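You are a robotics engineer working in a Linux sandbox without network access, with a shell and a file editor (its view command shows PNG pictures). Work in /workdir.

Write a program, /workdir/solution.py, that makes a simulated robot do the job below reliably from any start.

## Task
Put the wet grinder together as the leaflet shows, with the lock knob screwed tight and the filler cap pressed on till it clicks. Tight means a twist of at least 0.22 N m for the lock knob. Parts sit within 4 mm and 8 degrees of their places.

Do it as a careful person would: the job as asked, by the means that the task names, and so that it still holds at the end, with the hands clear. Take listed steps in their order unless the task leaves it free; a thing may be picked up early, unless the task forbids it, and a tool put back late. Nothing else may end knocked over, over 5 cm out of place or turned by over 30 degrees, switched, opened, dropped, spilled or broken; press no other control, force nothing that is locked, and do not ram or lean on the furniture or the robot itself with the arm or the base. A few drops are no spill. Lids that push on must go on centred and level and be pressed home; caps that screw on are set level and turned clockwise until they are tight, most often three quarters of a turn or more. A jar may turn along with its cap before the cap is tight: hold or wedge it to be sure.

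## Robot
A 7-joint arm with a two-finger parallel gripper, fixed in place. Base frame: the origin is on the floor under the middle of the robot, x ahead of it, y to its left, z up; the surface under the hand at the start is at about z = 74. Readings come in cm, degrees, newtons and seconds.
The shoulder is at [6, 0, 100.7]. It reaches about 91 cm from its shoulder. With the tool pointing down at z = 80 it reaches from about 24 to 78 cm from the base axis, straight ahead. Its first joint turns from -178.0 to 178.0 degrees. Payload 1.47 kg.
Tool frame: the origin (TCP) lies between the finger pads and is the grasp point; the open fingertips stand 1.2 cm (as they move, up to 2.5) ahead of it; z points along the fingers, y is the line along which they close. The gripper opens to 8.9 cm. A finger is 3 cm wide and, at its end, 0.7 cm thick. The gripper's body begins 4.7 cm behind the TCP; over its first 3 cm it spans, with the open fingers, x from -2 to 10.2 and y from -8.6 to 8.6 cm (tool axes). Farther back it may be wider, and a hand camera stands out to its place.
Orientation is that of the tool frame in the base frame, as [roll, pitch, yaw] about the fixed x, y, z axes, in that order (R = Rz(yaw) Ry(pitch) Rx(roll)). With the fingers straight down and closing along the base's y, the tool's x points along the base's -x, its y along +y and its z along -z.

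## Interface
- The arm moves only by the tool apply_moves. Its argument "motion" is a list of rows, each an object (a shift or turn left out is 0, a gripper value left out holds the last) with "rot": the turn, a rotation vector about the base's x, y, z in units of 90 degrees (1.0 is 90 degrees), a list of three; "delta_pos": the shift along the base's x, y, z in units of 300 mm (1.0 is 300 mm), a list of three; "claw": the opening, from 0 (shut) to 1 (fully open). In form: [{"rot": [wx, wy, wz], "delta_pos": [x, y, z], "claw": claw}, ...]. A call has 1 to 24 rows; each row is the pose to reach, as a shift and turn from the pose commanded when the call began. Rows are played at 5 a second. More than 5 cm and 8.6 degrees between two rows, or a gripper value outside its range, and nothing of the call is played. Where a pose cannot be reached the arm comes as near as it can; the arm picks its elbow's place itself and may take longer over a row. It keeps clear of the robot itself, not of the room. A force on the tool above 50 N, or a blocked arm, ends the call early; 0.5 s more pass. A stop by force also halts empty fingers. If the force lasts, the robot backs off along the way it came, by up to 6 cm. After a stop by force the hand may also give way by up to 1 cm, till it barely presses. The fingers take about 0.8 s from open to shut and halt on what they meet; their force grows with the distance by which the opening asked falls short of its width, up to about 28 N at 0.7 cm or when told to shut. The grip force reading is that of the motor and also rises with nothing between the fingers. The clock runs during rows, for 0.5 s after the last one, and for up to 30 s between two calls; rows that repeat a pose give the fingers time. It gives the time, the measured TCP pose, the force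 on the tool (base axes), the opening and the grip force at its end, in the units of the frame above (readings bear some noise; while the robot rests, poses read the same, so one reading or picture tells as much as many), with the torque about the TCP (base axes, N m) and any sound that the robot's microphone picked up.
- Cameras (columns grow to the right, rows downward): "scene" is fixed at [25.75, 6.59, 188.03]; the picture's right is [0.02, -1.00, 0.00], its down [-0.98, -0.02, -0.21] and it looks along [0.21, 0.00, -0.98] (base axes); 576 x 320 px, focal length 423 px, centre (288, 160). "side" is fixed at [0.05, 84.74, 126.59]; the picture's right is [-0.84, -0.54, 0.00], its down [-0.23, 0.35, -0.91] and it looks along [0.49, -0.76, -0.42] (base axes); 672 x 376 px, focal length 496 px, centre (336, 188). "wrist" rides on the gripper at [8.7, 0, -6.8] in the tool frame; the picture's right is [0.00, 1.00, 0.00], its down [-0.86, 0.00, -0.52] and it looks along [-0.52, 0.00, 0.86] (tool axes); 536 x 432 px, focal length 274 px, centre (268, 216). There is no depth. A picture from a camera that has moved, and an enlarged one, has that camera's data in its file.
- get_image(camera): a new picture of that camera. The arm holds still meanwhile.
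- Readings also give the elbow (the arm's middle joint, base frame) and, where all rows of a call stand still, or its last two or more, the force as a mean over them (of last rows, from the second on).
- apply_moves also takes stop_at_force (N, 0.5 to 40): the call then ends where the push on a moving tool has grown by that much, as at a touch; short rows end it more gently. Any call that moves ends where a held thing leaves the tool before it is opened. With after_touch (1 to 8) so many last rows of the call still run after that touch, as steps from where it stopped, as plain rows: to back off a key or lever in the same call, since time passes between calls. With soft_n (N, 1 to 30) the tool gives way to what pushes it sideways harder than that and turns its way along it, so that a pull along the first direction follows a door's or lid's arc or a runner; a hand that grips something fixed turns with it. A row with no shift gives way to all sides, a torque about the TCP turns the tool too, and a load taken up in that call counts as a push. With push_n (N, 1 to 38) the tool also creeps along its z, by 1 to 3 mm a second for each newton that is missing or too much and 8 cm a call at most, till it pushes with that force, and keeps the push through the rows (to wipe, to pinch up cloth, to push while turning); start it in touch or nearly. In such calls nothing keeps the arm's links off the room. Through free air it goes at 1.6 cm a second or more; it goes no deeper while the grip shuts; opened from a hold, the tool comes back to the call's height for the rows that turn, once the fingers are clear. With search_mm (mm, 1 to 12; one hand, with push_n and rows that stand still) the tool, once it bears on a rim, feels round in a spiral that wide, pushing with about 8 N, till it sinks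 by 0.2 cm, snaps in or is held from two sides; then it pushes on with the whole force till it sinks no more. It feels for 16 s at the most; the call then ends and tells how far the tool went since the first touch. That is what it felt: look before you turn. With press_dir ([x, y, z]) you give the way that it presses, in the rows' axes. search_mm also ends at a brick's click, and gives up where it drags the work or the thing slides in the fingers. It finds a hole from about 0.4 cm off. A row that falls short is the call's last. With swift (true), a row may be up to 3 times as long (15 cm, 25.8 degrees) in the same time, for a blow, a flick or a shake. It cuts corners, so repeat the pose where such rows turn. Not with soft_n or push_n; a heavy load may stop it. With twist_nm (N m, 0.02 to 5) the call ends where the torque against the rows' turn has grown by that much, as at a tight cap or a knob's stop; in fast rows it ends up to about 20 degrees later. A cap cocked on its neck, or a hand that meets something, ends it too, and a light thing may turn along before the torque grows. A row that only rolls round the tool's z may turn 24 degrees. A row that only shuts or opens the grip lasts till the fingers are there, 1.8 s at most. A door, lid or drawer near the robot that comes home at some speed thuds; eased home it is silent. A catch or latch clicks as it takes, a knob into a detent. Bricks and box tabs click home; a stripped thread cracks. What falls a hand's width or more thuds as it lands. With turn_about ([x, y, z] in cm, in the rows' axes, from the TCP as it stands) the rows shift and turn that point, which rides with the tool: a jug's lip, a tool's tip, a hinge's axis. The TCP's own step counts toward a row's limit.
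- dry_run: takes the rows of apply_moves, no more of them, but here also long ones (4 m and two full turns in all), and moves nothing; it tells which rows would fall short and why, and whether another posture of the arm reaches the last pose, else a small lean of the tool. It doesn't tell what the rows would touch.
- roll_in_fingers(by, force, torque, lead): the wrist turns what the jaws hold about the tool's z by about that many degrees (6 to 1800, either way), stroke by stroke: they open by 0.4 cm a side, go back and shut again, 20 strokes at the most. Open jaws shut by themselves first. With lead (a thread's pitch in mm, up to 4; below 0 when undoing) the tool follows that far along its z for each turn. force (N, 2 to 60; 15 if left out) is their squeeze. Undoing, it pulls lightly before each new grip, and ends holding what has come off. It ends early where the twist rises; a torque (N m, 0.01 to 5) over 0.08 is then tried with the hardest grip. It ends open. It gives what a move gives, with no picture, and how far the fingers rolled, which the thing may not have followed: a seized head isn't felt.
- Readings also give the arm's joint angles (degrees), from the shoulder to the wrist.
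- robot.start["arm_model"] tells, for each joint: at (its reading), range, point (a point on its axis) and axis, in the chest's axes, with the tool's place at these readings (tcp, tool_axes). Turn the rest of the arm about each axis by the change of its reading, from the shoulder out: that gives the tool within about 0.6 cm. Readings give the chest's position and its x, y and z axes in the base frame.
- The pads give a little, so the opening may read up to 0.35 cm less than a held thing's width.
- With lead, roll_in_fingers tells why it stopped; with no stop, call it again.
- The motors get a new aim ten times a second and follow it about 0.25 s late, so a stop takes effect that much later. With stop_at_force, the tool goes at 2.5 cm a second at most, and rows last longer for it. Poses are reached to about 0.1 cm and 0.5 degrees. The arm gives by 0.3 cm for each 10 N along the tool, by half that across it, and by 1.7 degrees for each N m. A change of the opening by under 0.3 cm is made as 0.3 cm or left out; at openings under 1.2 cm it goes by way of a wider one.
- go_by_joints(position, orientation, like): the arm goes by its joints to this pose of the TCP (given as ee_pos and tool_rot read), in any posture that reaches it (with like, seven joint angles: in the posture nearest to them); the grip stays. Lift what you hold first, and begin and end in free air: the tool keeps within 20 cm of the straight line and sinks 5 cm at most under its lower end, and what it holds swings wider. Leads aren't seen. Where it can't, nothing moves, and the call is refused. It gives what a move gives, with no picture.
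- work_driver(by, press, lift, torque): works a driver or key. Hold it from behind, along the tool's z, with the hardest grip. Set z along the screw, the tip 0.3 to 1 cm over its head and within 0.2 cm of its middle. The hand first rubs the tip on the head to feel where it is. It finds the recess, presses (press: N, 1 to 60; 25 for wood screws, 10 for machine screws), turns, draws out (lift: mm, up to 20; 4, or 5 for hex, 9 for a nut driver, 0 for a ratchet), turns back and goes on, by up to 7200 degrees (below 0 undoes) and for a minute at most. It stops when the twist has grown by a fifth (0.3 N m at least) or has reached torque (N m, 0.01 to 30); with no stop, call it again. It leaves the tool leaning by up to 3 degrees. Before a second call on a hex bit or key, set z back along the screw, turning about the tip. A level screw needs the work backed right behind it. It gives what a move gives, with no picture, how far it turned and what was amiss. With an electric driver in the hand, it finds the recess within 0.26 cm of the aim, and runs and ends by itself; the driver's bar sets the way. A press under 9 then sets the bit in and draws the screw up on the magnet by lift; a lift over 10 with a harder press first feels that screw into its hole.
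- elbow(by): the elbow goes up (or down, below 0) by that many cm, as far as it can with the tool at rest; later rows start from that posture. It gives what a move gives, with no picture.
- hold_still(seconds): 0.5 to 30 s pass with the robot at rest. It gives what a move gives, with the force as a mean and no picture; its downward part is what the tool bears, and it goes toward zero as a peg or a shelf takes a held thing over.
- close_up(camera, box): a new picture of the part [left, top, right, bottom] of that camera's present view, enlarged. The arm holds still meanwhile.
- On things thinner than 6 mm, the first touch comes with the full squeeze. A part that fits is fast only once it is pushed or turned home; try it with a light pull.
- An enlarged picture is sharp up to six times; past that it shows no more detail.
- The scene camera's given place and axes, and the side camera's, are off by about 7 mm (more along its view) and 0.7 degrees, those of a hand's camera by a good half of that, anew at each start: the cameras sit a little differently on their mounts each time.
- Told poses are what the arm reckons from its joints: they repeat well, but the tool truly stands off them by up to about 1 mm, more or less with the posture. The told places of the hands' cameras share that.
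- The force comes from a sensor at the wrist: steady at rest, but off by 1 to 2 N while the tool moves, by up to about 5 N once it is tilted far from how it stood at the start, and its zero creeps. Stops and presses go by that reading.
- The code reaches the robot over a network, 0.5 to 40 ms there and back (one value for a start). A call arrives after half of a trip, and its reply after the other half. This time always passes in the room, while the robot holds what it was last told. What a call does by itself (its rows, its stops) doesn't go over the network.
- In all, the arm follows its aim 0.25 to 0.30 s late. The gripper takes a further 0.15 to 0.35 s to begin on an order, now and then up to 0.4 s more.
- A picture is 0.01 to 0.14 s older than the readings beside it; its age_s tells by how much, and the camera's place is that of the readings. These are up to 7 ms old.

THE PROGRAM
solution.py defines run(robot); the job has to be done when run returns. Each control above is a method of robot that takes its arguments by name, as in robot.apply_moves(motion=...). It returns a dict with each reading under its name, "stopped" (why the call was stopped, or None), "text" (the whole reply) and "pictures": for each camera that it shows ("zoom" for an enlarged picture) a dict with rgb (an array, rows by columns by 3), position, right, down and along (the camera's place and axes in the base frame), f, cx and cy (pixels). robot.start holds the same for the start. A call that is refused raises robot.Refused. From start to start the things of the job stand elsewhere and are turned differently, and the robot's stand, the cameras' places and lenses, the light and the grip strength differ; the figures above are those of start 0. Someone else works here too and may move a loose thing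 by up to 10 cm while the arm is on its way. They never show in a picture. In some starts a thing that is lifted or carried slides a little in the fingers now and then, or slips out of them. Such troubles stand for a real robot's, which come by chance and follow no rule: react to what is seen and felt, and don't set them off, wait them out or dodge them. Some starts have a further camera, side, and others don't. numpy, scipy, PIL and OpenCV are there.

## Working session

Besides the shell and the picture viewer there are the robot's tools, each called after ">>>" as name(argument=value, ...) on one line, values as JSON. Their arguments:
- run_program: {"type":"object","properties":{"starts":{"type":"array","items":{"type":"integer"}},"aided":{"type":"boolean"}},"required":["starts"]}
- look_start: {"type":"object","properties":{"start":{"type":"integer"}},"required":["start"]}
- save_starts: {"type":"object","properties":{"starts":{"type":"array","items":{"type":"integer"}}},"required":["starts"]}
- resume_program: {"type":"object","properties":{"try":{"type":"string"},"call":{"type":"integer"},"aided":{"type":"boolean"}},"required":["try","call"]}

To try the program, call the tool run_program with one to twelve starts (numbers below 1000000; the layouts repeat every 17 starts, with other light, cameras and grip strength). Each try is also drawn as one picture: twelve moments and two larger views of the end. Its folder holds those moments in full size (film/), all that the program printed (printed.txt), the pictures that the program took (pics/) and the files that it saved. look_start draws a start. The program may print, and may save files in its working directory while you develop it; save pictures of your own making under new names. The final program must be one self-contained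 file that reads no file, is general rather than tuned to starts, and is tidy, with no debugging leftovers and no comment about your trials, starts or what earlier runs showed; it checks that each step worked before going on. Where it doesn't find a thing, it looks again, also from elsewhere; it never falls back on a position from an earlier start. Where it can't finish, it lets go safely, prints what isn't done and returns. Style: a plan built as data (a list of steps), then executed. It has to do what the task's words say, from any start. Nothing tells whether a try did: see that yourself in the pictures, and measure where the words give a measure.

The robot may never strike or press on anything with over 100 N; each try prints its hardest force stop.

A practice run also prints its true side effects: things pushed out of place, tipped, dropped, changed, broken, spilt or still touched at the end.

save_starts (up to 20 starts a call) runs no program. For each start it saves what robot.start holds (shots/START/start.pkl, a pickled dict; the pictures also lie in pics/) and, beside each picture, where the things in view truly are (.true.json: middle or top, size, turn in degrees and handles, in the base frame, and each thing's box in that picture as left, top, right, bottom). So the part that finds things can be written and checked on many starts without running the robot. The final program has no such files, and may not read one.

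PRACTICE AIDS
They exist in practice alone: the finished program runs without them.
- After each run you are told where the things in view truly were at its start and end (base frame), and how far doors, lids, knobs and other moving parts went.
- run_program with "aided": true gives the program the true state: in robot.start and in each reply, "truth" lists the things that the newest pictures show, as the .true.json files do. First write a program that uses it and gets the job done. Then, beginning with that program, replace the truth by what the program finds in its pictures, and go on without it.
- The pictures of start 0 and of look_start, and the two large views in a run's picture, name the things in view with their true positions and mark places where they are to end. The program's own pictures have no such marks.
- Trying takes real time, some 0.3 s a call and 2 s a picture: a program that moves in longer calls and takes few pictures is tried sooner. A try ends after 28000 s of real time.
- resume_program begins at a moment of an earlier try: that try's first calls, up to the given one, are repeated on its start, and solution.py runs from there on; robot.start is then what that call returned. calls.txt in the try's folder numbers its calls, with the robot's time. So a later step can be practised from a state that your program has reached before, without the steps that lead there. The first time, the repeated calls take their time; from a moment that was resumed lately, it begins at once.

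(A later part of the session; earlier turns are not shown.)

```bash
cd /workdir/dev; ls; wc -l src/*; cat src/f_work.py
```

```text
P0.pkl
build.py
cal0.py
chk.py
core.py
dbg.py
geo.py
lay.py
ld.py
leaf.png
leaf_a.png
leaf_b.png
lg.sh
lib0.py
lib1.py
lib2.py
m1.png
m1.py
m2.png
m2.py
m3.png
m3.py
m4.py
m5.py
m6.py
merit.py
mont.py
ov.py
plan17.py
resume.py
sheet.py
sheet.txt
sheet_scene.png
sheet_side.png
sheet_wrist.png
sm.py
src
src_038
src_045
src_049
t1.py
t10.py
t11.py
t2.py
t3.py
t4.py
t5.py
t6.py
t7.py
t8.py
t9.py
vis0.py
x1.py
x_al.py
x_res.py
x_tr.py
   98 src/a_geo.py
  243 src/b_shapes.py
  171 src/c_vision.py
  182 src/d_arm.py
  253 src/e_bench.py
  403 src/f_work.py
   15 src/g_run.py
 1365 total
# ---------------------------------------------------------------- the plan

PARTS = {'drive ring': RING, 'drum': DRUM, 'nylon washer': WASHER, 'roller holder': HOLDER,
         'first stone': STONE, 'second stone': STONE, 'first wiper': WIPER, 'second wiper': WIPER,
         'pressure plate': PLATE, 'spring': SPRING, 'lock knob': KNOB, 'lid': LID, 'filler cap': CAP}


@dataclass(frozen=True)
class Step:
    action: str                 # the method of Fitter that does it
    part: str
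    guide: str                  # the thing from which the seat is measured
    seats: tuple                # poses of the part in the guide's frame; any free one will do
    entry: float = 0.0          # the part first meets the others this far above its seat
    guard: float = 4.0          # the force, in N, that counts as a touch
    play: float = 0.4           # a touch this far above the seat counts as home
    grips: tuple = ()           # in place of the kind's own
    detour: 'Step' = None       # where to set the part down first if there is little room to grip it


def on_axis(height, yaw=0.0):
    return (frame(height * UP, yaw),)


def either_side(angle, radius, height):
    return tuple(frame(yaw=a) @ frame((radius, 0, height)) for a in (angle, angle + 180))


def tipped(angle, y=0.0):
    """The drum rolled about a point of its underside, in its own frame."""
    return frame((0, y, -DRUM.height), roll=angle) @ frame((0, -y, DRUM.height))


# A stone has small flats round it: set down on one, it does not roll off and turn the holder.
STONE_SEATS = tuple(seat @ frame(roll=roll) for seat in either_side(90, 5.75, -4.1) for roll in (-6, 6))
RING_ASIDE = Step('place', 'drive ring', 'spindle', (frame((0, -7.0, -14.7)),), grips=leaning(0.95, 1.0))

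PLAN = [
    Step('place', 'drive ring', 'spindle', on_axis(-14.7), 15.9, detour=RING_ASIDE),
    Step('place', 'drum', 'spindle', on_axis(-6.25), 14.7, guard=8.0),
    Step('place', 'nylon washer', 'spindle', on_axis(-5.8), 6.3),
    Step('place', 'roller holder', 'spindle', on_axis(-4.9, 1.0), 10.8),
    Step('align', 'roller holder', 'spindle', on_axis(-4.9, 1.0), grips=(Grip(0.75),)),
    Step('place', 'first stone', 'roller holder', STONE_SEATS, 6.2),
    Step('place', 'second stone', 'roller holder', STONE_SEATS, 6.2),
    Step('place', 'first wiper', 'roller holder', either_side(0, 3.6, -1.0), 3.9, guard=6.0, play=0.2),
    Step('place', 'second wiper', 'roller holder', either_side(0, 3.6, -1.0), 3.9, guard=6.0, play=0.2),
    Step('place', 'pressure plate', 'spindle', on_axis(-3.2), 4.9),
    Step('place', 'spring', 'spindle', on_axis(-1.4), 3.2),
    Step('place', 'lock knob', 'spindle', on_axis(1.66), 0.7, guard=3.0, play=0.3),
    Step('tighten', 'lock knob', 'spindle', on_axis(0.85), 0.8, grips=(Grip(1.5),)),
    Step('place', 'lid', 'spindle', on_axis(3.2), 1.5),
    Step('place', 'filler cap', 'lid', on_axis(0.3), 1.1, guard=12.0),
    Step('press', 'filler cap', 'lid', on_axis(0.3), guard=16.0),
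]

TIGHT = 0.32            # N m
THREAD_LEAD = 0.125
STROKE = 240.0
FIRM_GRIP = 24.5        # N; enough to carry the drum upright
DRUM_LEAN = 24.0
RUB = 0.2
IN_PLACE = (0.3, 0.3, 0.05, 0, 0, 4)        # the slack of a part whose height is known
SEATED = (0.1, 0.1, 0.4, 1, 1, 4)
IN_HAND = (0.1, 0.1, 0.1, 2, 2, 2)          # the slack of a part between the fingers
SLIDING = (0.01, 0.01, 0.5, 0.3, 0.3, 0.3)  # of one that may have slid down
SWINGING = (0.01, 0.01, 0.5, 3, 3, 2)       # and of one that may also have turned
HEAVY = (DRUM, STONE, LID)


# ---------------------------------------------------------------- doing a step

class Fitter:
    def __init__(self, robot):
        self.things = {name: Thing(name, kind) for name, kind in PARTS.items()}
        self.bench = Bench(robot, list(self.things.values()))
        self.arm, self.things['spindle'] = self.bench.arm, self.bench.spindle
        self.as_seen = None     # how the camera saw the held part when the fingers had just shut

    def next_part(self, step):
        """Of two like parts, the one nearer the grinder goes first, while its choice of seats is free."""
        part = self.things[step.part]
        twin = min((other for other in self.bench.parts if other.kind is part.kind and not other.seated),
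                   key=lambda other: distance(other.pose, self.bench.grinder.pose))
        part.pose, twin.pose = twin.pose, part.pose
        return part

    def choose(self, step, part):
        """The handiest way: its cost, the turn by which the part is taken, the grip, and the seat."""
        bench, kind, guide = self.bench, part.kind, self.things[step.guide].pose
        tight, roomy = bench.heights(0.15, part), bench.heights(0.5, part)
        fingers = np.vstack([finger_points(kind.width + more, 0.35) for more in (0.5, kind.gap)])

        def cost(tool, rise):
            if not (comfortable(tool) and reachable(lifted(tool, rise))):
                return np.inf
            if tight.gap(tool, fingers) < 0.05 or tight.gap(tool, HAND_POINTS) < 0.3:
                return np.inf
            cramped = 1.5 * (roomy.gap(tool, fingers) < 0.05) + 5 * (roomy.gap(tool, HAND_POINTS) < 0.6)
            return abs(wrist_turn(tool)) / 100 + cramped

        seats = [seat for seat in step.seats if not any(
            other.seated and other.kind is kind and distance(other.pose, guide @ seat) < 2 for other in bench.parts)]
        seats, options = [seat @ turn for seat in seats for turn in kind.alike()], []
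        grips = step.grips or kind.grips
        for grip in grips:
            tool = kind.tool(grip)
            taking, turn = min(((cost(part.pose @ turn @ tool, grip.depth + 3.5), turn) for turn in kind.alike()),
                               key=lambda option: option[0])
            placing, seat = min(((cost(guide @ seat @ tool, step.entry + 2.5), seat) for seat in seats),
                                key=lambda option: option[0])
            options.append((taking + placing + abs(grip.pitch - grips[0].pitch) / 5, turn, grip, seat))
        return min(options, key=lambda option: option[0])

    def pick(self, part, grip, top_view):
        bench, arm, kind, tool = self.bench, self.arm, part.kind, part.kind.tool(grip)
        above = grip.depth + (3.8 if kind is STONE else 0.0)
        arm.grip(kind.width + kind.gap)
        bench.travel(lifted(part.pose @ tool, above + 3.0))
        view = arm.look(part.place, kind.size)
        seen, quality = refind(view, kind, part.pose, 0.5, IN_PLACE, 3)
        pose = fit([top_view, view], kind, part.pose, STANDING, 0.2, seeds=[part.pose, seen])[0]
        if quality < 0.45 or distance(pose, part.pose) > 0.6:
            raise Trouble('it is not where it was')
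        part.pose, goal = pose, pose @ tool
        arm.creep(lifted(goal, above + 1.2), 0.6)
        arm.settle(lifted(goal, above + 0.4))
        if arm.creep(goal, 0.3, force=5) and distance(arm.tool, goal) > 0.3:
            raise Trouble('the fingers met something on the way down')
        arm.grip(0)
        if abs(arm.opening - kind.width) > 0.35:
            raise Trouble('the fingers did not close on it')
        off = inv(arm.tool) @ goal
        bench.load, arm.holding, arm.sounds = part, arm.opening, ''
        bench.held = nudge([off[0, 3], 0, off[2, 3], 0, turn_between(np.eye(4), off)[1], 0]) @ inv(tool)
        pose, quality, _ = fit([arm.look(part.place, kind.size)], kind, arm.tool @ bench.held, IN_HAND, 0.15)
        self.as_seen = inv(arm.tool) @ pose if quality > 0.4 else bench.held

    def check_hold(self, touched=False):
        """Allow for any slide of the part between the fingers; if it is heavy or was touched it may have swung."""
        bench, tool, kind = self.bench, self.arm.tool, self.bench.load.kind
        before, swings = tool @ self.as_seen, touched or kind in HEAVY
        place, slack = before[:3, 3], SWINGING if swings else SLIDING
        view = self.arm.look(place, kind.size + 1.0)
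        plumb = place + np.arange(-3.2 if kind is DRUM else -1.6, 0.31, 0.06)[:, None] * UP
        guesses = [(1.0, before, IN_HAND), (1.1, before, slack)]
        for handicap, angles in ((1.2, [0]), (1.4, range(-18, 19, 3)))[:1 + swings]:
            turns = [nudge([0, 0, 0, *angle * tool[:3, 1]]) @ shifted(before, -place) for angle in angles]
            guesses += [(handicap, start, slack) for _, start in search(view, kind, turns, plumb, 0.1, coloured=False)]
        best, now = 0.1, before
        for handicap, start, slack in guesses:
            pose, quality, _ = fit([view], kind, start, slack, 0.12)
            merit = quality * likeness(view, kind, pose) / handicap
            if quality > 0.4 and merit > best:
                best, now = merit, pose
        if distance(now, before) > 0.1 or swings and norm(turn_between(before, now)) > 2.5:
            now = inv(tool) @ now
            bench.held, self.as_seen = now @ inv(self.as_seen) @ bench.held, now

    def overlook(self, thing, tool):
        """A close picture of a thing from above, with the hand turned as nearly like tool as it can be."""
        bench, room, bulk = self.bench, self.bench.heights(2.0), self.bench.bulk()
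        for turn, far in product((0, 25, -25, 50, -50, 90, -90, 135, -135, 180), range(13, 28)):
            lookout = bench.sighting(thing.place, frame(yaw=turn) @ tool, (0, -0.44 * far, 0.9 * far))
            if comfortable(lookout) and room.gap(lookout, bulk) > 2.0:
                bench.travel(lookout)
                break
        return self.arm.look(thing.place, thing.kind.size)

    def sight(self, guide, tool):
        """Measure the guide afresh, with the hand turned as it will be at the seat."""
        pose, quality = refind(self.overlook(guide, tool), guide.kind, guide.pose,
                               0.6, (0.3, 0.3, 0.01, 0, 0, 4 * (guide.kind is HOLDER)), 9)
        if quality < 0.5:
            raise Trouble(f'the {guide.name} is not where it was')
        guide.pose = pose

    def lift(self, part):
        """Take up the load; gives the angle by which it is tipped, which eases it for a weak grip."""
        arm, lean = self.arm, 0.0
        if part.kind is DRUM and arm.state['grasp_force'] < FIRM_GRIP:
            side = np.sign(mapped(inv(part.pose), self.bench.grinder.place)[1])
            lean, shares = side * DRUM_LEAN, (1 - np.cos(np.linspace(0, np.pi, 15)[1:])) / 2
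            arm.play([part.pose @ tipped(lean * share, -10.2 * side) @ inv(part.pose) @ arm.aim for share in shares])
        arm.move(lifted(arm.aim, 2.5), 0.6)
        return lean

    def carry(self, pose):
        """Bring the held part to a pose.  A heavy one is looked at before it passes over anything."""
        bench, heavy = self.bench, self.bench.load.kind in HEAVY
        if heavy:
            for waypoint in bench.route(pose @ inv(bench.held))[:-1][:1]:
                self.arm.move(waypoint, 2.0)
                self.check_hold()
        bench.travel(pose @ inv(bench.held), 2.0 if heavy else 3.0)
        self.check_hold()

    def straighten(self, step, seat, lean):
        """Right the tipped drum as it goes over the stud, then let it rub on the shaft, which bears part of it."""
        depths = np.linspace(0.2, step.entry - 0.8, 24)
        path = [lifted(seat, step.entry - depth) @ frame((0, np.interp(depth, (6.3, 7.5), (0, RUB)), 0))
                @ tipped(np.interp(depth, (0, 4.4), (lean, 0))) @ inv(self.bench.held) for depth in depths]
        self.arm.play(path, stop_at_force=18)

    def lower(self, step, seat):
        """Go down till the part is home, feeling for the way where it catches."""
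        arm, feels = self.arm, 0

        def short():
            return (arm.tool @ self.bench.held - seat)[2, 3]

        for _ in range(9):
            before = short()
            arm.creep(lifted(arm.aim, -0.45 - before), 0.2, force=step.guard)
            if short() > step.play and before - short() < 0.1:
                self.check_hold(touched=True)
                if short() > step.play:
                    if feels == 2:
                        return False
                    arm.feel(10)
                    feels += 1
            if short() <= step.play:
                return True
        return False

    def release(self, part, pose):
        self.arm.grip(part.kind.width + part.kind.gap)
        self.bench.load, part.pose = None, pose
        self.withdraw(3.0)

    def withdraw(self, height):
        if self.arm.creep(self.arm.aim @ frame((0, 0, -height)), 0.5, force=8):
            raise Trouble('the fingers caught on something')

    def sits(self, part):
        """Whether a part is seen where it should be, at a second look from above if need be."""
        def seen(view):
            pose, quality = refind(view, kind, part.pose, 0.5, SEATED, 30 if kind is KNOB else 6)
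            return quality * likeness(view, kind, pose) > least and distance(pose, part.pose) < leeway

        kind = part.kind
        least, leeway = (0.1, 0.7) if kind is STONE else (0.17, 0.35)
        return seen(self.arm.look(part.place, kind.size + 0.5)) or seen(self.overlook(part, self.arm.tool))

    def fell_home(self, step, part):
        """Whether a part that was last seen over a seat sits there now."""
        last_seen = part.pose
        for seat in step.seats:
            part.pose = self.things[step.guide].pose @ seat
            if norm((part.pose - last_seen)[:2, 3]) < 3.0 and self.sits(part):
                return True
        part.pose = last_seen
        return False

    def transfer(self, step, part):
        """Take a part from where it lies to its seat."""
        bench, arm, guide, kind = self.bench, self.arm, self.things[step.guide], part.kind
        top_view = bench.locate(part)
        cost, turn, grip, seat = self.choose(step, part)
        if step.detour and cost > 1.5:
            self.transfer(step.detour, part)
            top_view = bench.locate(part)
            cost, turn, grip, seat = self.choose(step, part)
        if cost == np.inf:
            raise Trouble('there is no room to grip it')
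        part.pose = part.pose @ turn
        self.pick(part, grip, top_view)
        lean = self.lift(part)
        if step.entry and kind not in (DRUM, LID):
            self.sight(guide, guide.pose @ seat @ inv(bench.held))
        for _ in range(3):
            self.carry(lifted(guide.pose @ seat @ tipped(lean), step.entry + 2.5))
            goal = guide.pose @ seat @ tipped(lean) @ inv(bench.held)
            arm.move(lifted(goal, step.entry + 1.3), 1.0)
            arm.settle(lifted(goal, step.entry + 0.4))
            if lean:
                self.straighten(step, guide.pose @ seat, lean)
            if self.lower(step, guide.pose @ seat):
                break
            arm.creep(lifted(arm.aim, goal[2, 3] + step.entry + 2.5 - arm.aim[2, 3]), 0.4)
        else:
            raise Trouble('it does not go on')
        self.release(part, guide.pose @ seat)
        arm.move(lifted(arm.aim, grip.depth + 2.0 + 3.8 * (kind is STONE)))
        if not self.sits(part):
            raise Trouble('it does not sit in its place')

    def reach_round(self, goal, opening):
        """Bring the open fingers down round a seated part."""
        self.arm.grip(opening)
        self.bench.travel(lifted(goal, 4.0))
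        self.arm.creep(lifted(goal, 2.3), 0.6)
        self.arm.settle(lifted(goal, 1.9))
        if self.arm.creep(goal, 0.3, force=5):
            raise Trouble('the fingers met something on the way down')

    # The actions of the plan.

    def place(self, step):
        part = self.next_part(step)
        if not self.fell_home(step, part):
            self.transfer(step, part)
        part.seated = True

    def align(self, step):
        """Turn the holder within its play on the spindle till its pegs lie along the grinder."""
        arm, holder, tool, opening = self.arm, self.things[step.part], HOLDER.tool(step.grips[0]), 4.3
        seat = min((self.things[step.guide].pose @ step.seats[0] @ turn for turn in HOLDER.alike()),
                   key=lambda pose: abs(wrist_turn(pose @ tool)))
        for tolerance in (1.2, 1.2, 2.0, 3.0):
            self.sight(holder, seat @ tool)
            error = wrap(2 * (yaw_of(seat) - yaw_of(holder.pose))) / 2
            if abs(error) < tolerance:
                return
            self.reach_round(seat @ frame(yaw=-error) @ tool, opening)
            arm.grip(0)
            arm.roll(error, 1.5, twist_nm=0.5)
            arm.grip(opening)
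            self.withdraw(3.0)
            holder.pose = seat
        raise Trouble('it does not stay in line')

    def tighten(self, step):
        """Turn the knob, stroke by stroke, till two strokes running end at the twist that is wanted."""
        arm, knob, stops = self.arm, self.things[step.part], 0
        seat, opening = self.things[step.guide].pose @ step.seats[0], KNOB.width + KNOB.gap
        wound = frame(seat[:3, 3], bearing(seat[:3, 3]) + 180 + STROKE / 2) @ KNOB.tool(step.grips[0])
        self.reach_round(lifted(wound, step.entry), opening)
        for _ in range(16):
            arm.grip(0)
            angle, step_angle = (-40, 2.5) if stops else (-STROKE, 15.5)
            stopped = arm.roll(angle, step_angle, THREAD_LEAD * -angle / 360, twist_nm=TIGHT)
            stops = stops + 1 if stopped and 'torque' in arm.state['stopped'] else 0
            arm.grip(opening)
            if stops == 2:
                knob.pose = frame(seat[:3, 3], yaw_of(arm.tool))
                self.withdraw(step.grips[0].depth + 5.0)
                if not self.sits(knob):
                    raise Trouble('it jams before it is down')
                return
            arm.roll((yaw_of(wound) - yaw_of(arm.aim) + 20) % 360 - 20, 20)
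        raise Trouble('the knob does not get tight')

    def press(self, step):
        """Press the cap with the fingertips if it has not clicked yet."""
        arm, cap = self.arm, self.things[step.part]
        if 'snap' in arm.sounds:
            return
        goal = hand(cap.place + fingertip(2.0) * UP, bearing(cap.place) + 180)
        arm.grip(2.0)
        self.bench.travel(lifted(goal, 3.0))
        arm.creep(lifted(goal, 0.8), 0.5)
        arm.creep(lifted(goal, -0.9), 0.1, force=step.guard)
        self.withdraw(5.0)
        if 'snap' not in arm.sounds:
            raise Trouble('it does not click')

    # When something goes wrong.

    def recover(self):
        """Get the hand free after a mishap, leaving the part where it can be taken again."""
        bench, arm, part = self.bench, self.arm, self.bench.load
        if part and arm.holding:
            goal = part.pose @ inv(bench.held)
            bench.travel(lifted(goal, 2.5), 2.0)
            arm.creep(lifted(goal, -0.1), 0.25, force=4)
            self.release(part, part.pose)
        elif part:
            pose = arm.tool @ bench.held
            floor = bench.floors().under(pose[:3, 3])
            self.release(part, frame((*pose[:2, 3], floor + part.kind.height), yaw_of(pose)))
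        else:
            arm.grip(arm.opening + 1.0)
            self.withdraw(3.0)

    def free_hand(self):
        for _ in range(3):
            with suppress(Trouble):
                self.recover()
            if not self.bench.load:
                return
        raise Trouble('the part in the hand cannot be put down')

    def carry_out(self, step):
        for _ in range(5):
            try:
                if abs(self.arm.state['joint angles'][2]) > 75:
                    self.stand_clear()
                    self.arm.unwind(self.arm.aim)
                return getattr(self, step.action)(step)
            except Trouble as trouble:
                print(f'{step.action} {step.part}: {trouble}')
                self.free_hand()
        raise Trouble(f'could not {step.action} the {step.part}')

    def stand_clear(self):
        """Let go of anything still held, on whatever lies below it, and draw the hand back."""
        arm = self.arm
        if self.bench.load:
            with suppress(Trouble):
                arm.creep(lifted(arm.aim, TABLE - arm.aim[2, 3]), 0.5, force=4)
            self.release(self.bench.load, arm.tool @ self.bench.held)
        self.bench.travel(at_ease(bearing(arm.tool[:3, 3])))
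```

```bash
cd /workdir/dev; cat src/a_geo.py src/b_shapes.py src/c_vision.py
```

```text
"""Put the wet grinder together as its leaflet shows.

Every part is found with the wrist camera by fitting its outline, picked with a grip that is
checked against a height map of the table, lowered onto its seat under a force guard and
looked at again once it is released.  Lengths are in cm, angles in degrees; a pose is a 4x4 matrix.
"""
from contextlib import suppress
from dataclasses import dataclass
from itertools import product
from typing import Callable, Optional

import cv2
import numpy as np
from numpy.linalg import inv, norm
from scipy.spatial.transform import Rotation

TABLE = 74.0
SHOULDER = np.array([6.0, 0.0, 100.7])
FULL_OPENING = 8.89
UP = np.array([0.0, 0.0, 1.0])


class Trouble(Exception):
    """Something did not work out; the step may be tried again."""


# ---------------------------------------------------------------- poses

def rigid(place, rotation):
    pose = np.eye(4)
    pose[:3, :3], pose[:3, 3] = rotation.as_matrix(), place
    return pose


def frame(place=(0, 0, 0), yaw=0.0, pitch=0.0, roll=0.0):
    return rigid(place, Rotation.from_euler('xyz', [roll, pitch, yaw], degrees=True))


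def nudge(change):
    """The pose given by a shift and a rotation vector."""
    return rigid(change[:3], Rotation.from_rotvec(np.radians(change[3:6])))


def turn_between(start, goal):
    return np.degrees(Rotation.from_matrix(goal[:3, :3] @ start[:3, :3].T).as_rotvec())


def mapped(pose, points):
    return np.asarray(points, float) @ pose[:3, :3].T + pose[:3, 3]


def shifted(pose, shift):
    return frame(shift) @ pose


def lifted(pose, height):
    return shifted(pose, height * UP)


def swung(pose, pivot, turn):
    """The pose after a rotation (as a vector) about a point."""
    return nudge([*pivot, *turn]) @ shifted(pose, -np.asarray(pivot))


def wrap(angle):
    return (angle + 180.0) % 360.0 - 180.0


def direction(angle):
    return np.array([np.cos(np.radians(angle)), np.sin(np.radians(angle)), 0.0])


def angle_of(vector):
    return np.degrees(np.arctan2(vector[1], vector[0]))


def yaw_of(pose):
    return wrap(angle_of(pose[:, 1]) - 90.0)


def bearing(place):
    return angle_of(place - SHOULDER)


def distance(pose, other):
    return norm(pose[:3, 3] - other[:3, 3])


def hand(place, heading, pitch=0.0):
    """A tool pose with the fingers down.  The camera looks toward heading; pitch lowers it."""
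    return frame(place, heading, 180.0 - pitch)


def fingertip(opening):
    """How far the fingertips stand ahead of the TCP."""
    return np.sqrt(5.5 ** 2 - (opening / 2 - 0.9) ** 2) - 3.0


# ---------------------------------------------------------------- shapes
# An outline is an array of points with their tangents, as seen from an eye in the thing's frame.

def arc(radius, z, count=36, span=(0, 360), lobes=0.0):
    a = np.radians(span[0] + (span[1] - span[0]) * (np.arange(count) + 0.5) / count)
    outward, along = np.c_[np.cos(a), np.sin(a), 0 * a], np.c_[-np.sin(a), np.cos(a), 0 * a]
    r = (radius + lobes * np.cos(6 * a))[:, None]
    return np.c_[r * outward + z * UP, r * along - 6 * lobes * np.sin(6 * a)[:, None] * outward]


def stroke(start, end, count=5, inset=0.15):
    start, run = np.array(start, float), np.subtract(end, start)
    share = np.linspace(inset, 1 - inset, count)[:, None]
    return np.c_[start + share * run, np.tile(run, (count, 1))]


def rectangle(half_x, half_y, z, middle=(0, 0), count=5, inset=0.18):
    corners = [(middle[0] + i * half_x, middle[1] + j * half_y, z)
               for i, j in ((1, 1), (-1, 1), (-1, -1), (1, -1))]
    return np.vstack([stroke(corners[k - 1], corners[k], count, inset) for k in range(4)])


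def near_side(radius, eye, share=1.0):
    """The span of angles of an upright cylinder that an eye sees."""
    half = share * np.degrees(np.arccos(min(1.0, radius / max(norm(eye[:2]), 1e-6))))
    return angle_of(eye) - half, angle_of(eye) + half


def flanks(radius, top, bottom, eye, count=3, foot=0):
    """The sides of an upright cylinder, and the near arc of its foot, where the eye sees them."""
    if norm(eye[:2]) < radius + 0.15 * abs(eye[2]):
        return np.zeros((0, 6))
    span = near_side(radius, eye)
    sides = [stroke(radius * direction(a) + top * UP, radius * direction(a) + bottom * UP, count)
             for a in span]
    return np.vstack(sides + [arc(radius, bottom, foot, span)] if foot else sides)


def ring_outline(eye):
    return np.vstack([arc(2.66, 0), arc(1.11, 0, 18), flanks(2.67, 0, -1.2, eye, 2, 10)])


def drum_outline(eye):
    return np.vstack([arc(1.327, 0, 24), arc(0.908, 0, 24), arc(10.1, 2.4, 24)])


def washer_outline(eye):
    return np.vstack([arc(1.373, 0), arc(0.889, 0, 24)])


def holder_outline(eye):
    pegs = [rectangle(0.387, 0.387, -1.347, (x, 0), 2, 0.3) for x in (-3.6, 3.6)]
    prongs = [rectangle(0.2, 0.244, -1.9, (x, y), 1, 0.5) for x in (-1.094, 1.094) for y in (-3.25, 3.25)]
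    return np.vstack([rectangle(1.636, 1.636, 0, count=7), arc(0.642, 0, 10), *pegs, *prongs])


def stone_outline(eye):
    """The axle lies along x, with the button toward -x."""
    eye = eye[[1, 2, 0]]
    edges = [stroke(3.8 * direction(a) - 2 * UP, 3.8 * direction(a) + 2 * UP, 8) for a in near_side(3.8, eye)]
    edges += [arc(3.72, end, 14, near_side(3.8, eye, 0.8)) for end in (-2.0, 2.0)]
    if eye[2] < -5.0:
        edges += [arc(0.79, -3.55, 16), arc(0.9, -3.0, 6, near_side(0.9, eye, 0.8))]
    elif eye[2] < 4.0:
        edges += [arc(0.87, end, 7, near_side(0.9, eye, 0.8)) for end in (-3.53, -3.0)]
    return np.vstack(edges)[:, [2, 0, 1, 5, 3, 4]]


def wiper_outline(eye):
    """The origin is the top of the sleeve; the blade lies along x."""
    edges = [stroke((0.8, y, -0.1), (5.6, y, -0.1), 8) for y in (-0.233, 0.233)]
    edges += [rectangle(0.74, 0.74, 0, count=4), rectangle(0.469, 0.469, 0, count=3),
              stroke((5.58, -0.15, -0.1), (5.58, 0.15, -0.1), 2)]
    if eye[0] < -4:
        edges += [stroke((-0.74, -0.74, -4.3), (-0.74, 0.74, -4.3), 10)]
    if eye[0] > 7:
        edges += [stroke((5.58, y, -0.1), (5.58, y, -6.6), 5) for y in (-0.233, 0.233)]
        edges += [stroke((5.58, -0.15, z), (5.58, 0.15, z), 4) for z in (-0.1, -6.6)]
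    return np.vstack(edges)


def plate_outline(eye):
    return np.vstack([arc(2.841, -1.189), arc(1.141, 0, 24), arc(0.449, 0, 18)])


def spring_outline(eye):
    """From above, both sides of the top turn; from the side, only the silhouette, as all turns look alike."""
    def wire(turn, side):
        across = np.cross(turn[:, 3:], eye - turn[:, :3])
        return np.c_[turn[:, :3] + side * 0.14 * across / norm(across, axis=1, keepdims=True), turn[:, 3:]]
    sides, (left, right) = flanks(0.86, -0.3, -1.6, eye, 5), near_side(0.86, eye)
    if not len(sides):
        return np.vstack([wire(arc(0.72, -0.24, 24), side) for side in (1, -1)])
    return np.vstack([sides, wire(arc(0.72, -0.24, 14, (right, left + 360)), 1),
                      wire(arc(0.72, -1.6, 12, (left, right)), 1)])


def knob_outline(eye):
    return np.vstack([arc(1.9, -0.17, 42, lobes=0.075), arc(1.71, 0, 36, lobes=0.065),
                      flanks(1.9, -0.3, -2.2, eye, 2, 10)])


def lid_outline(eye):
    return np.vstack([arc(2.5, 0), arc(2.187, 0), arc(10.6, -7.0, 24)])


def cap_outline(eye):
    return np.vstack([arc(2.8, -0.1, 48), flanks(2.81, -0.2, -1.4, eye, 2, 14)])


def tray_outline(eye):
    return rectangle(20.92, 9.92, 1.2, count=14, inset=0.1)


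def grinder_outline(eye):
    """The origin is on the table under the spindle; the motor lies toward x."""
    sides = [stroke((-9.5, y, z), (19, y, z), 16, 0) for y in (-11.03, 11.03) for z in [6.7 if eye[1] / y < 1 else 1]]
    return np.vstack([*sides, stroke((-10.9, -11, 6.7), (-10.9, 11, 6.7), 12), arc(0.85, 17, 10),
                      stroke((20.2, -8, 13), (20.2, 8, 13), 10), stroke((12.3, -8, 7.4), (12.3, 8, 7.4), 12)])


def stud_outline(eye):
    """The origin is the tip of the spindle."""
    return np.vstack([arc(0.3, 0, 24), flanks(0.4, -0.3, -2.5, eye, 5)])


def post(radius, top, bottom=None, count=24):
    ends = (top,) if bottom is None else (top, bottom)
    return np.vstack([arc(radius, z, count)[:, :3] for z in ends])


def block(xs, ys, zs, spacing=1.0):
    """Points on the faces of a box."""
    axes = [np.linspace(a, b, int(abs(b - a) / spacing) + 2) for a, b in (xs, ys, zs)]
    points = np.stack(np.meshgrid(*axes), -1).reshape(-1, 3)
    return points[((points == points.min(0)) | (points == points.max(0))).any(1)]


def wall(inner, outer, top, bottom, count=36):
    rims = np.stack([arc(r, z, count)[:, :3] for r in (inner, outer) for z in (top, bottom)], 1)
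    return [np.vstack([rims[k - 1], rims[k]]) for k in range(count)]


def hue_between(low, high, least_saturation):
    return lambda hue, saturation, value: ((hue - low) % 360 < (high - low) % 360) & (saturation > least_saturation)


def neutral(low, high, most_saturation=0.42):
    """Greys, with the value given relative to the picture's median."""
    return lambda hue, saturation, value: (saturation < most_saturation) & (value > low) & (value < high)


@dataclass(frozen=True)
class Grip:
    """The fingertips reach depth below the origin, which lies offset toward the camera on the pads."""
    depth: float
    pitch: float = 0.0
    offset: float = 0.0
    heading: float = 0.0
    roll: float = 0.0


@dataclass(frozen=True, eq=False)
class Kind:
    outline: Callable
    colour: Callable
    face: np.ndarray            # points that show the colour
    solids: list                # convex point sets that enclose it
    height: float               # of the origin above what it stands on
    size: float                 # the radius of a close picture
    period: float = 0.0         # it looks the same after this turn; 0 if it is round
    width: float = 0.0          # between the fingers
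    gap: float = 1.2            # the fingers open by this much more
    grips: tuple = ()
    step: float = 0.2           # of the grid on which it is sought
    twins: tuple = ()           # poses, in its own frame, that are easily mistaken for it
    perch: float = 0.0          # it stands this much lower when it is off its peg

    def tool(self, grip):
        """The pose of the tool in the part's frame."""
        tips = frame(roll=grip.roll) @ hand(-grip.depth * UP, grip.heading, grip.pitch)
        return tips @ frame((-grip.offset, 0, -fingertip(self.width)))

    def alike(self):
        """The turns that leave it looking the same."""
        return [frame(yaw=a) for a in np.arange(0, 360, self.period or 6)]


def leaning(depth, low_corner):
    """Upright and leaning grips whose lowest finger corner stays above the depth low_corner."""
    grips = [Grip(depth)]
    for pitch in (-10, -20, -30, 15):
        dip = 0.75 * np.sin(np.radians(abs(pitch)))
        grips.append(Grip(min(depth, low_corner - dip), pitch, 0.8 * np.sign(pitch)))
    return tuple(grips)


RED, ORANGE, TEAL = hue_between(335, 14, 0.35), hue_between(8, 35, 0.62), hue_between(150, 205, 0.3)
DARK, GREY, PALE = neutral(0.0, 1.0), neutral(0.25, 1.8, 0.35), neutral(0.85, 9.0)

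RING = Kind(ring_outline, DARK, post(1.9, 0, count=8), [post(2.7, 0, -1.2)], 1.2, 3.6, width=5.3, gap=0.7,
            grips=(Grip(0.8, 39, 1.15),))
DRUM = Kind(drum_outline, PALE, post(1.12, 0, count=8),
            [post(1.1, 0), post(9.8, -6.5), *wall(10.0, 10.25, 2.4, -8.4), *(post(r, -8.4) for r in (2, 4.5, 7))],
            8.4, 2.6, width=2.7, gap=1.5, grips=(Grip(4.14, -27, -0.08),), step=0.25)
WASHER = Kind(washer_outline, PALE, post(1.13, 0, count=8), [post(1.38, 0, -0.5)], 1.3, 2.3, width=2.77,
              grips=leaning(0.6, 0.9) + (Grip(0.38),), perch=0.8)
HOLDER = Kind(holder_outline, PALE, post(1.15, 0, count=8),
              [block((-1.64, 1.64), (-1.64, 1.64), (0, -5.9)), post(1.92, -0.9), block((-4, 4), (-0.45, 0.45), (-1.35, -5.9)),
               block((-1.35, 1.35), (-3.5, 3.5), (-1.9, -5.9))], 5.9, 4.8, 180, width=3.84, gap=0.9,
              grips=(Grip(1.6),))
STONE = Kind(stone_outline, GREY, post(1.2, 3.7, count=8),
             [post(3.8, 2.1, -2.2)[:, [2, 0, 1]], post(0.9, -2.2, -3.55, 8)[:, [2, 0, 1]]], 3.85, 5.4, 360,
             width=7.58, gap=0.6, step=0.3, twins=(frame(yaw=180),),
             grips=tuple(Grip(*way, roll) for way in ((0.8, 0, -0.8, 0), (0.6, 0, 0.8, 180)) for roll in (-6, 6)))
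WIPER = Kind(wiper_outline, ORANGE, post(0.62, 0, count=8),
             [block((-0.74, 0.74), (-0.74, 0.74), (0, -4.3)), block((0.7, 5.6), (-0.25, 0.25), (0, -6.6))],
             6.6, 6.0, 360, width=1.48, gap=1.1, step=0.15, twins=tuple(frame(yaw=a) for a in (90, 180, 270)),
             grips=(Grip(1.5, 0, 0.6, 0), Grip(1.5, 0, -0.6, 180), Grip(1.5, -15, 0.4, 0), Grip(1.5, -15, -0.6, 180)))
PLATE = Kind(plate_outline, PALE, post(2.0, -1.19, count=8), [post(1.15, 0), post(2.85, -1.19, -1.7)], 1.7, 3.8,
             width=2.33, grips=leaning(0.95, 1.0))
SPRING = Kind(spring_outline, neutral(0.5, 9.0), post(0.75, -0.1, count=8), [post(0.9, 0, -1.8)], 1.8, 2.2,
              width=1.8, grips=leaning(1.3, 1.55), step=0.12)
KNOB = Kind(knob_outline, DARK, post(1.0, 0, count=8), [post(1.98, 0, -2.3)], 2.3, 3.0, 60, width=3.8, gap=1.4,
            grips=leaning(1.3, 1.9))
LID = Kind(lid_outline, neutral(0.9, 9.0, 0.5), post(2.35, 0, count=8),
           [post(2.5, 0), post(5.5, -1.5), post(8.0, -2.5), post(10.75, -4.0, -7.8, 48)], 7.8, 3.8, width=5.04,
           grips=leaning(1.1, 1.35), step=0.25)
CAP = Kind(cap_outline, RED, post(1.8, 0, count=8), [post(2.82, 0, -1.4)], 1.4, 3.8, width=5.62,
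           grips=leaning(1.0, 1.22))
TRAY = Kind(tray_outline, TEAL, post(7.0, 0.4, count=12),
            [block((-21, 21), (y, y * 0.9), (0, 1.3), 50) for y in (-10, 10)]
            + [block((x, x * 0.95), (-10, 10), (0, 1.3), 50) for x in (-21, 21)], 0.0, 24.0, 180, step=0.8)
GRINDER = Kind(grinder_outline, RED, block((-8, 18), (-8, 8), (7.4, 7.4), 9),
               [block((-11.2, 21), (-11.2, 11.2), (0, 7.4), 50), block((12, 20.8), (-8.8, 8.8), (0, 15), 50),
                post(0.85, 18.3), post(0.4, 23.3)], 0.0, 24.0, 360, step=0.8, twins=(frame((9.8, 0, 0), 180),))
STUD = Kind(stud_outline, PALE, post(0.12, 0, count=4), [], 23.3, 2.0, step=0.06)

TRAY_FLOOR = block((-21, 21), (-10, 10), (0, 0.4), 50)
WIPER_POST = block((-0.8, 0.8), (-0.8, 0.8), (0, 5.4))
LEAFLET = [block((21 + z / 1.9, 48), (-34, 24), (0, z + 2), 99) for z in range(0, 28, 2)]   # in the tray's frame


# ---------------------------------------------------------------- seeing

def camera_of(picture):
    axes = np.array([picture['right'], picture['down'], picture['along']], float).T
    return rigid(picture['position'], Rotation.from_matrix(axes))


class View:
    """A picture with the pose of its camera and, for the wrist camera, of the fingers."""

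    def __init__(self, picture, camera, tool=None, opening=0.0):
        self.rgb = picture['rgb'].astype(np.float32)
        self.smooth = cv2.GaussianBlur(self.rgb, (0, 0), 1.0)
        self.size = np.array(self.rgb.shape[1::-1])
        self.focal, self.middle = picture['f'], np.array([picture['cx'], picture['cy']]) - 0.5
        self.camera, self.tool, self.opening = camera, tool, opening

    def project(self, points, camera=None):
        local = mapped(inv(self.camera if camera is None else camera), points)
        return self.middle + self.focal * local[..., :2] / np.maximum(local[..., 2:], 0.1)

    def scale(self, point):
        """Pixels per cm at a point."""
        return self.focal / max(mapped(inv(self.camera), point)[2], 1.0)

    def inside(self, pixels):
        return ((pixels > 3) & (pixels < self.size - 4)).all(-1)

    def shows(self, points):
        """Which points lie in the picture and are not behind a finger."""
        shown = self.inside(self.project(points))
        if self.tool is not None:
            eye, points = (mapped(inv(self.tool), p) for p in (self.camera[:3, 3], points))
            for x in (1.55, 0.5, -0.5, -1.55):
                share = (eye[0] - x) / np.maximum(eye[0] - points[:, 0], 1e-6)
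                crossing = eye + share[:, None] * (points - eye)
                beside, behind = abs(crossing[:, 1]) - self.opening / 2, fingertip(self.opening) - crossing[:, 2]
                shown &= ~((share < 1) & (behind > 0) & (beside > 0.08) & (beside < np.maximum(1.4, behind - 1.5)))
        return shown

    def outline(self, kind, pose):
        return kind.outline(mapped(inv(pose), self.camera[:3, 3]))

    def trace(self, points, tangents):
        """Pixels of points on an outline, and the unit normals there."""
        pixels = self.project(points)
        along = self.project(points + 1e-3 * tangents) - pixels
        along /= norm(along, axis=-1, keepdims=True) + 1e-12
        return pixels, along[..., ::-1] * (-1, 1)

    def sample(self, image, pixels):
        column, row = np.moveaxis(np.clip(np.rint(pixels), 0, self.size - 1).astype(int), -1, 0)
        return image[row, column] * self.inside(pixels)

    def mask(self, colour, spread):
        hue, saturation, value = cv2.split(cv2.cvtColor(self.smooth / 255, cv2.COLOR_RGB2HSV))
        mask = colour(hue, saturation, value / np.median(value)).astype(np.uint8)
        return cv2.dilate(mask, np.ones((2 * int(spread + 0.5) + 1,) * 2, np.uint8))

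    def edge_field(self, blur):
        """Each pixel's edge normal at twice its angle, as a complex number that nears 1 at strong edges."""
        image = cv2.GaussianBlur(self.rgb, (0, 0), blur)
        slope = cv2.Sobel(image, cv2.CV_32F, 1, 0) + 1j * cv2.Sobel(image, cv2.CV_32F, 0, 1)
        field = (slope ** 2).sum(2) * (blur * 2.5 / 8) ** 2
        contrast = np.sqrt(abs(field)) + 1e-6
        return field / contrast / (contrast + 25.0)

    def match(self, kind, pose, reach):
        """The outline's points in view, the edges found near them, their normals, and which were found."""
        outline = self.outline(kind, pose)
        outline = outline[self.shows(mapped(pose, outline[:, :3]))]
        pixels, normals = self.trace(mapped(pose, outline[:, :3]), outline[:, 3:] @ pose[:3, :3].T)
        if not len(pixels):
            return outline[:, :3], pixels, normals, np.zeros(0, bool)
        span = max(reach * self.scale(pose[:3, 3]), 1.5)
        offsets = np.arange(-span - 1.5, span + 1.6, 0.5)
        probes = pixels[:, None] + offsets[:, None] * normals[:, None]
        along = (normals[:, ::-1] * (1, -1))[:, None]
        profile = np.mean([cv2.remap(self.smooth, (probes + k * along).astype(np.float32), None, cv2.INTER_LINEAR,
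                                     borderMode=cv2.BORDER_REPLICATE) for k in (-3, -1.5, 0, 1.5, 3)], 0)
        slope = norm(profile[:, 2:] - profile[:, :-2], axis=2)
        before, here, after, offsets = slope[:, :-2], slope[:, 1:-1], slope[:, 2:], offsets[2:-2]
        merit = ((here >= after) & (here > before)) * here * np.exp(-(offsets / span) ** 2)
        best = np.arange(len(merit)), merit.argmax(1)
        offset = offsets[best[1]] + 0.25 * (before - after)[best] / np.minimum((before - 2 * here + after)[best], -1e-6)
        return outline[:, :3], pixels + offset[:, None] * normals, normals, merit[best] > 2.0


def search(view, kind, turns, places, step, coloured=True, count=1):
    """The (score, pose) pairs, among these turns and places, where the kind's outline best meets edges."""
    places = places[view.shows(places)]
    if not len(places):
        return []
    middle = np.median(places, 0)
    blur = 0.5 * step * view.scale(middle)
    if coloured:
        face = places[:, None] + mapped(turns[0], kind.face)
        places = places[view.sample(view.mask(kind.colour, blur), view.project(face)).mean(1) > 0.6]
    field, scores = view.edge_field(max(blur, 0.7)), []
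    if not len(places):
        return []
    eye = view.camera[:3, 3] - middle if np.ptp(places, axis=0).max() < 5 else 30 * UP
    for turn in turns:
        outline = kind.outline(eye @ turn[:3, :3])
        pixels, normals = view.trace(places[:, None] + mapped(turn, outline[:, :3]), mapped(turn, outline[:, 3:]))
        agreement = (view.sample(field, pixels) * (normals[..., 0] - 1j * normals[..., 1]) ** 2).real
        scores.append(agreement.sum(1) / np.maximum(view.inside(pixels).sum(1), 0.7 * len(outline)))
    scores, found = np.array(scores), []
    while len(found) < count and scores.max() > 0:
        turn, place = np.unravel_index(scores.argmax(), scores.shape)
        found.append((scores[turn, place], shifted(turns[turn], places[place])))
        scores[:, norm(places - places[place], axis=1) < 0.6 * kind.size] = 0
    return found


def fit(views, kind, pose, slack, reach=0.2, mount_slack=(0,) * 6, seeds=None):
    """Move the pose, and the camera's mount if allowed, till the outline lies on the edges in all views.

    The slacks tell how far each of three shifts and three turns is expected to be off; seeds tell where
    each view alone shows the thing.  Gives the pose, the share of the outline that met an edge in the
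    worst view, and the change of the mount.
    """
    slack = np.r_[slack, mount_slack].astype(float)
    basis, change = np.diag(slack)[slack > 0], np.zeros((slack > 0).sum())

    def state(change):
        return pose @ nudge((change @ basis)[:6]), nudge((change @ basis)[6:])

    def misses(change):
        thing, mount = state(change)
        return [((view.project(mapped(thing, points), view.camera @ mount) - edges) * normals).sum(1)
                / view.scale(thing[:3, 3]) for view, (points, edges, normals, _) in zip(views, matches)]

    for span in (reach, 0.6 * reach, max(0.35 * reach, 0.05), max(0.2 * reach, 0.04)):
        thing, mount = state(change)
        seeds = seeds or [view.camera @ inv(view.camera @ mount) @ thing for view in views]
        matches, seeds = [view.match(kind, seed, span) for view, seed in zip(views, seeds)], None
        found = np.concatenate([match[3] for match in matches])
        for _ in range(3):
            miss = np.concatenate(misses(change))
            slope = np.array([np.concatenate(misses(change + 1e-3 * e)) - miss for e in np.eye(len(change))]) / 1e-3
            weight = found / (1 + (3 * miss / span) ** 2) / 0.05 ** 2
            change -= np.linalg.solve(slope * weight @ slope.T + np.eye(len(change)), slope @ (weight * miss) + change)
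    thing, mount = state(change)
    shares = [((abs(miss) < max(0.035, 1 / view.scale(thing[:3, 3]))) & match[3]).sum() / max(len(miss), 20)
              for view, match, miss in zip(views, matches, misses(change))]
    return thing, min(shares), mount


def likeness(view, kind, pose):
    """How well a view's edges run along the outline of a thing at this pose, from 0 to 1."""
    place = pose[:3, 3]
    found = search(view, kind, [shifted(pose, -place)], place[None], 0.05, coloured=False)
    return found[0][0] if found else 0.0


def grid(middle, span, step, axes=np.eye(3)[:2]):
    ticks = np.arange(-int(span / step), int(span / step) + 1) * step
    return middle + np.stack(np.meshgrid(ticks, ticks), -1).reshape(-1, 2) @ axes


def refind(view, kind, pose, span, slack, yaw_span=0.0):
    """Look for a thing close to where it is expected; gives its pose and the quality of the fit."""
    step = max(span / 12, 0.06)
    turn = shifted(pose, -pose[:3, 3])
    turns = [frame(yaw=a) @ turn for a in (np.arange(-yaw_span, yaw_span + 1, 3.0) if kind.period else [0])]
    for _, start in search(view, kind, turns, grid(pose[:3, 3], span, step), step, coloured=False):
        return fit([view], kind, start, slack, 1.5 * step + 0.05)[:2]
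    return pose, 0.0
```

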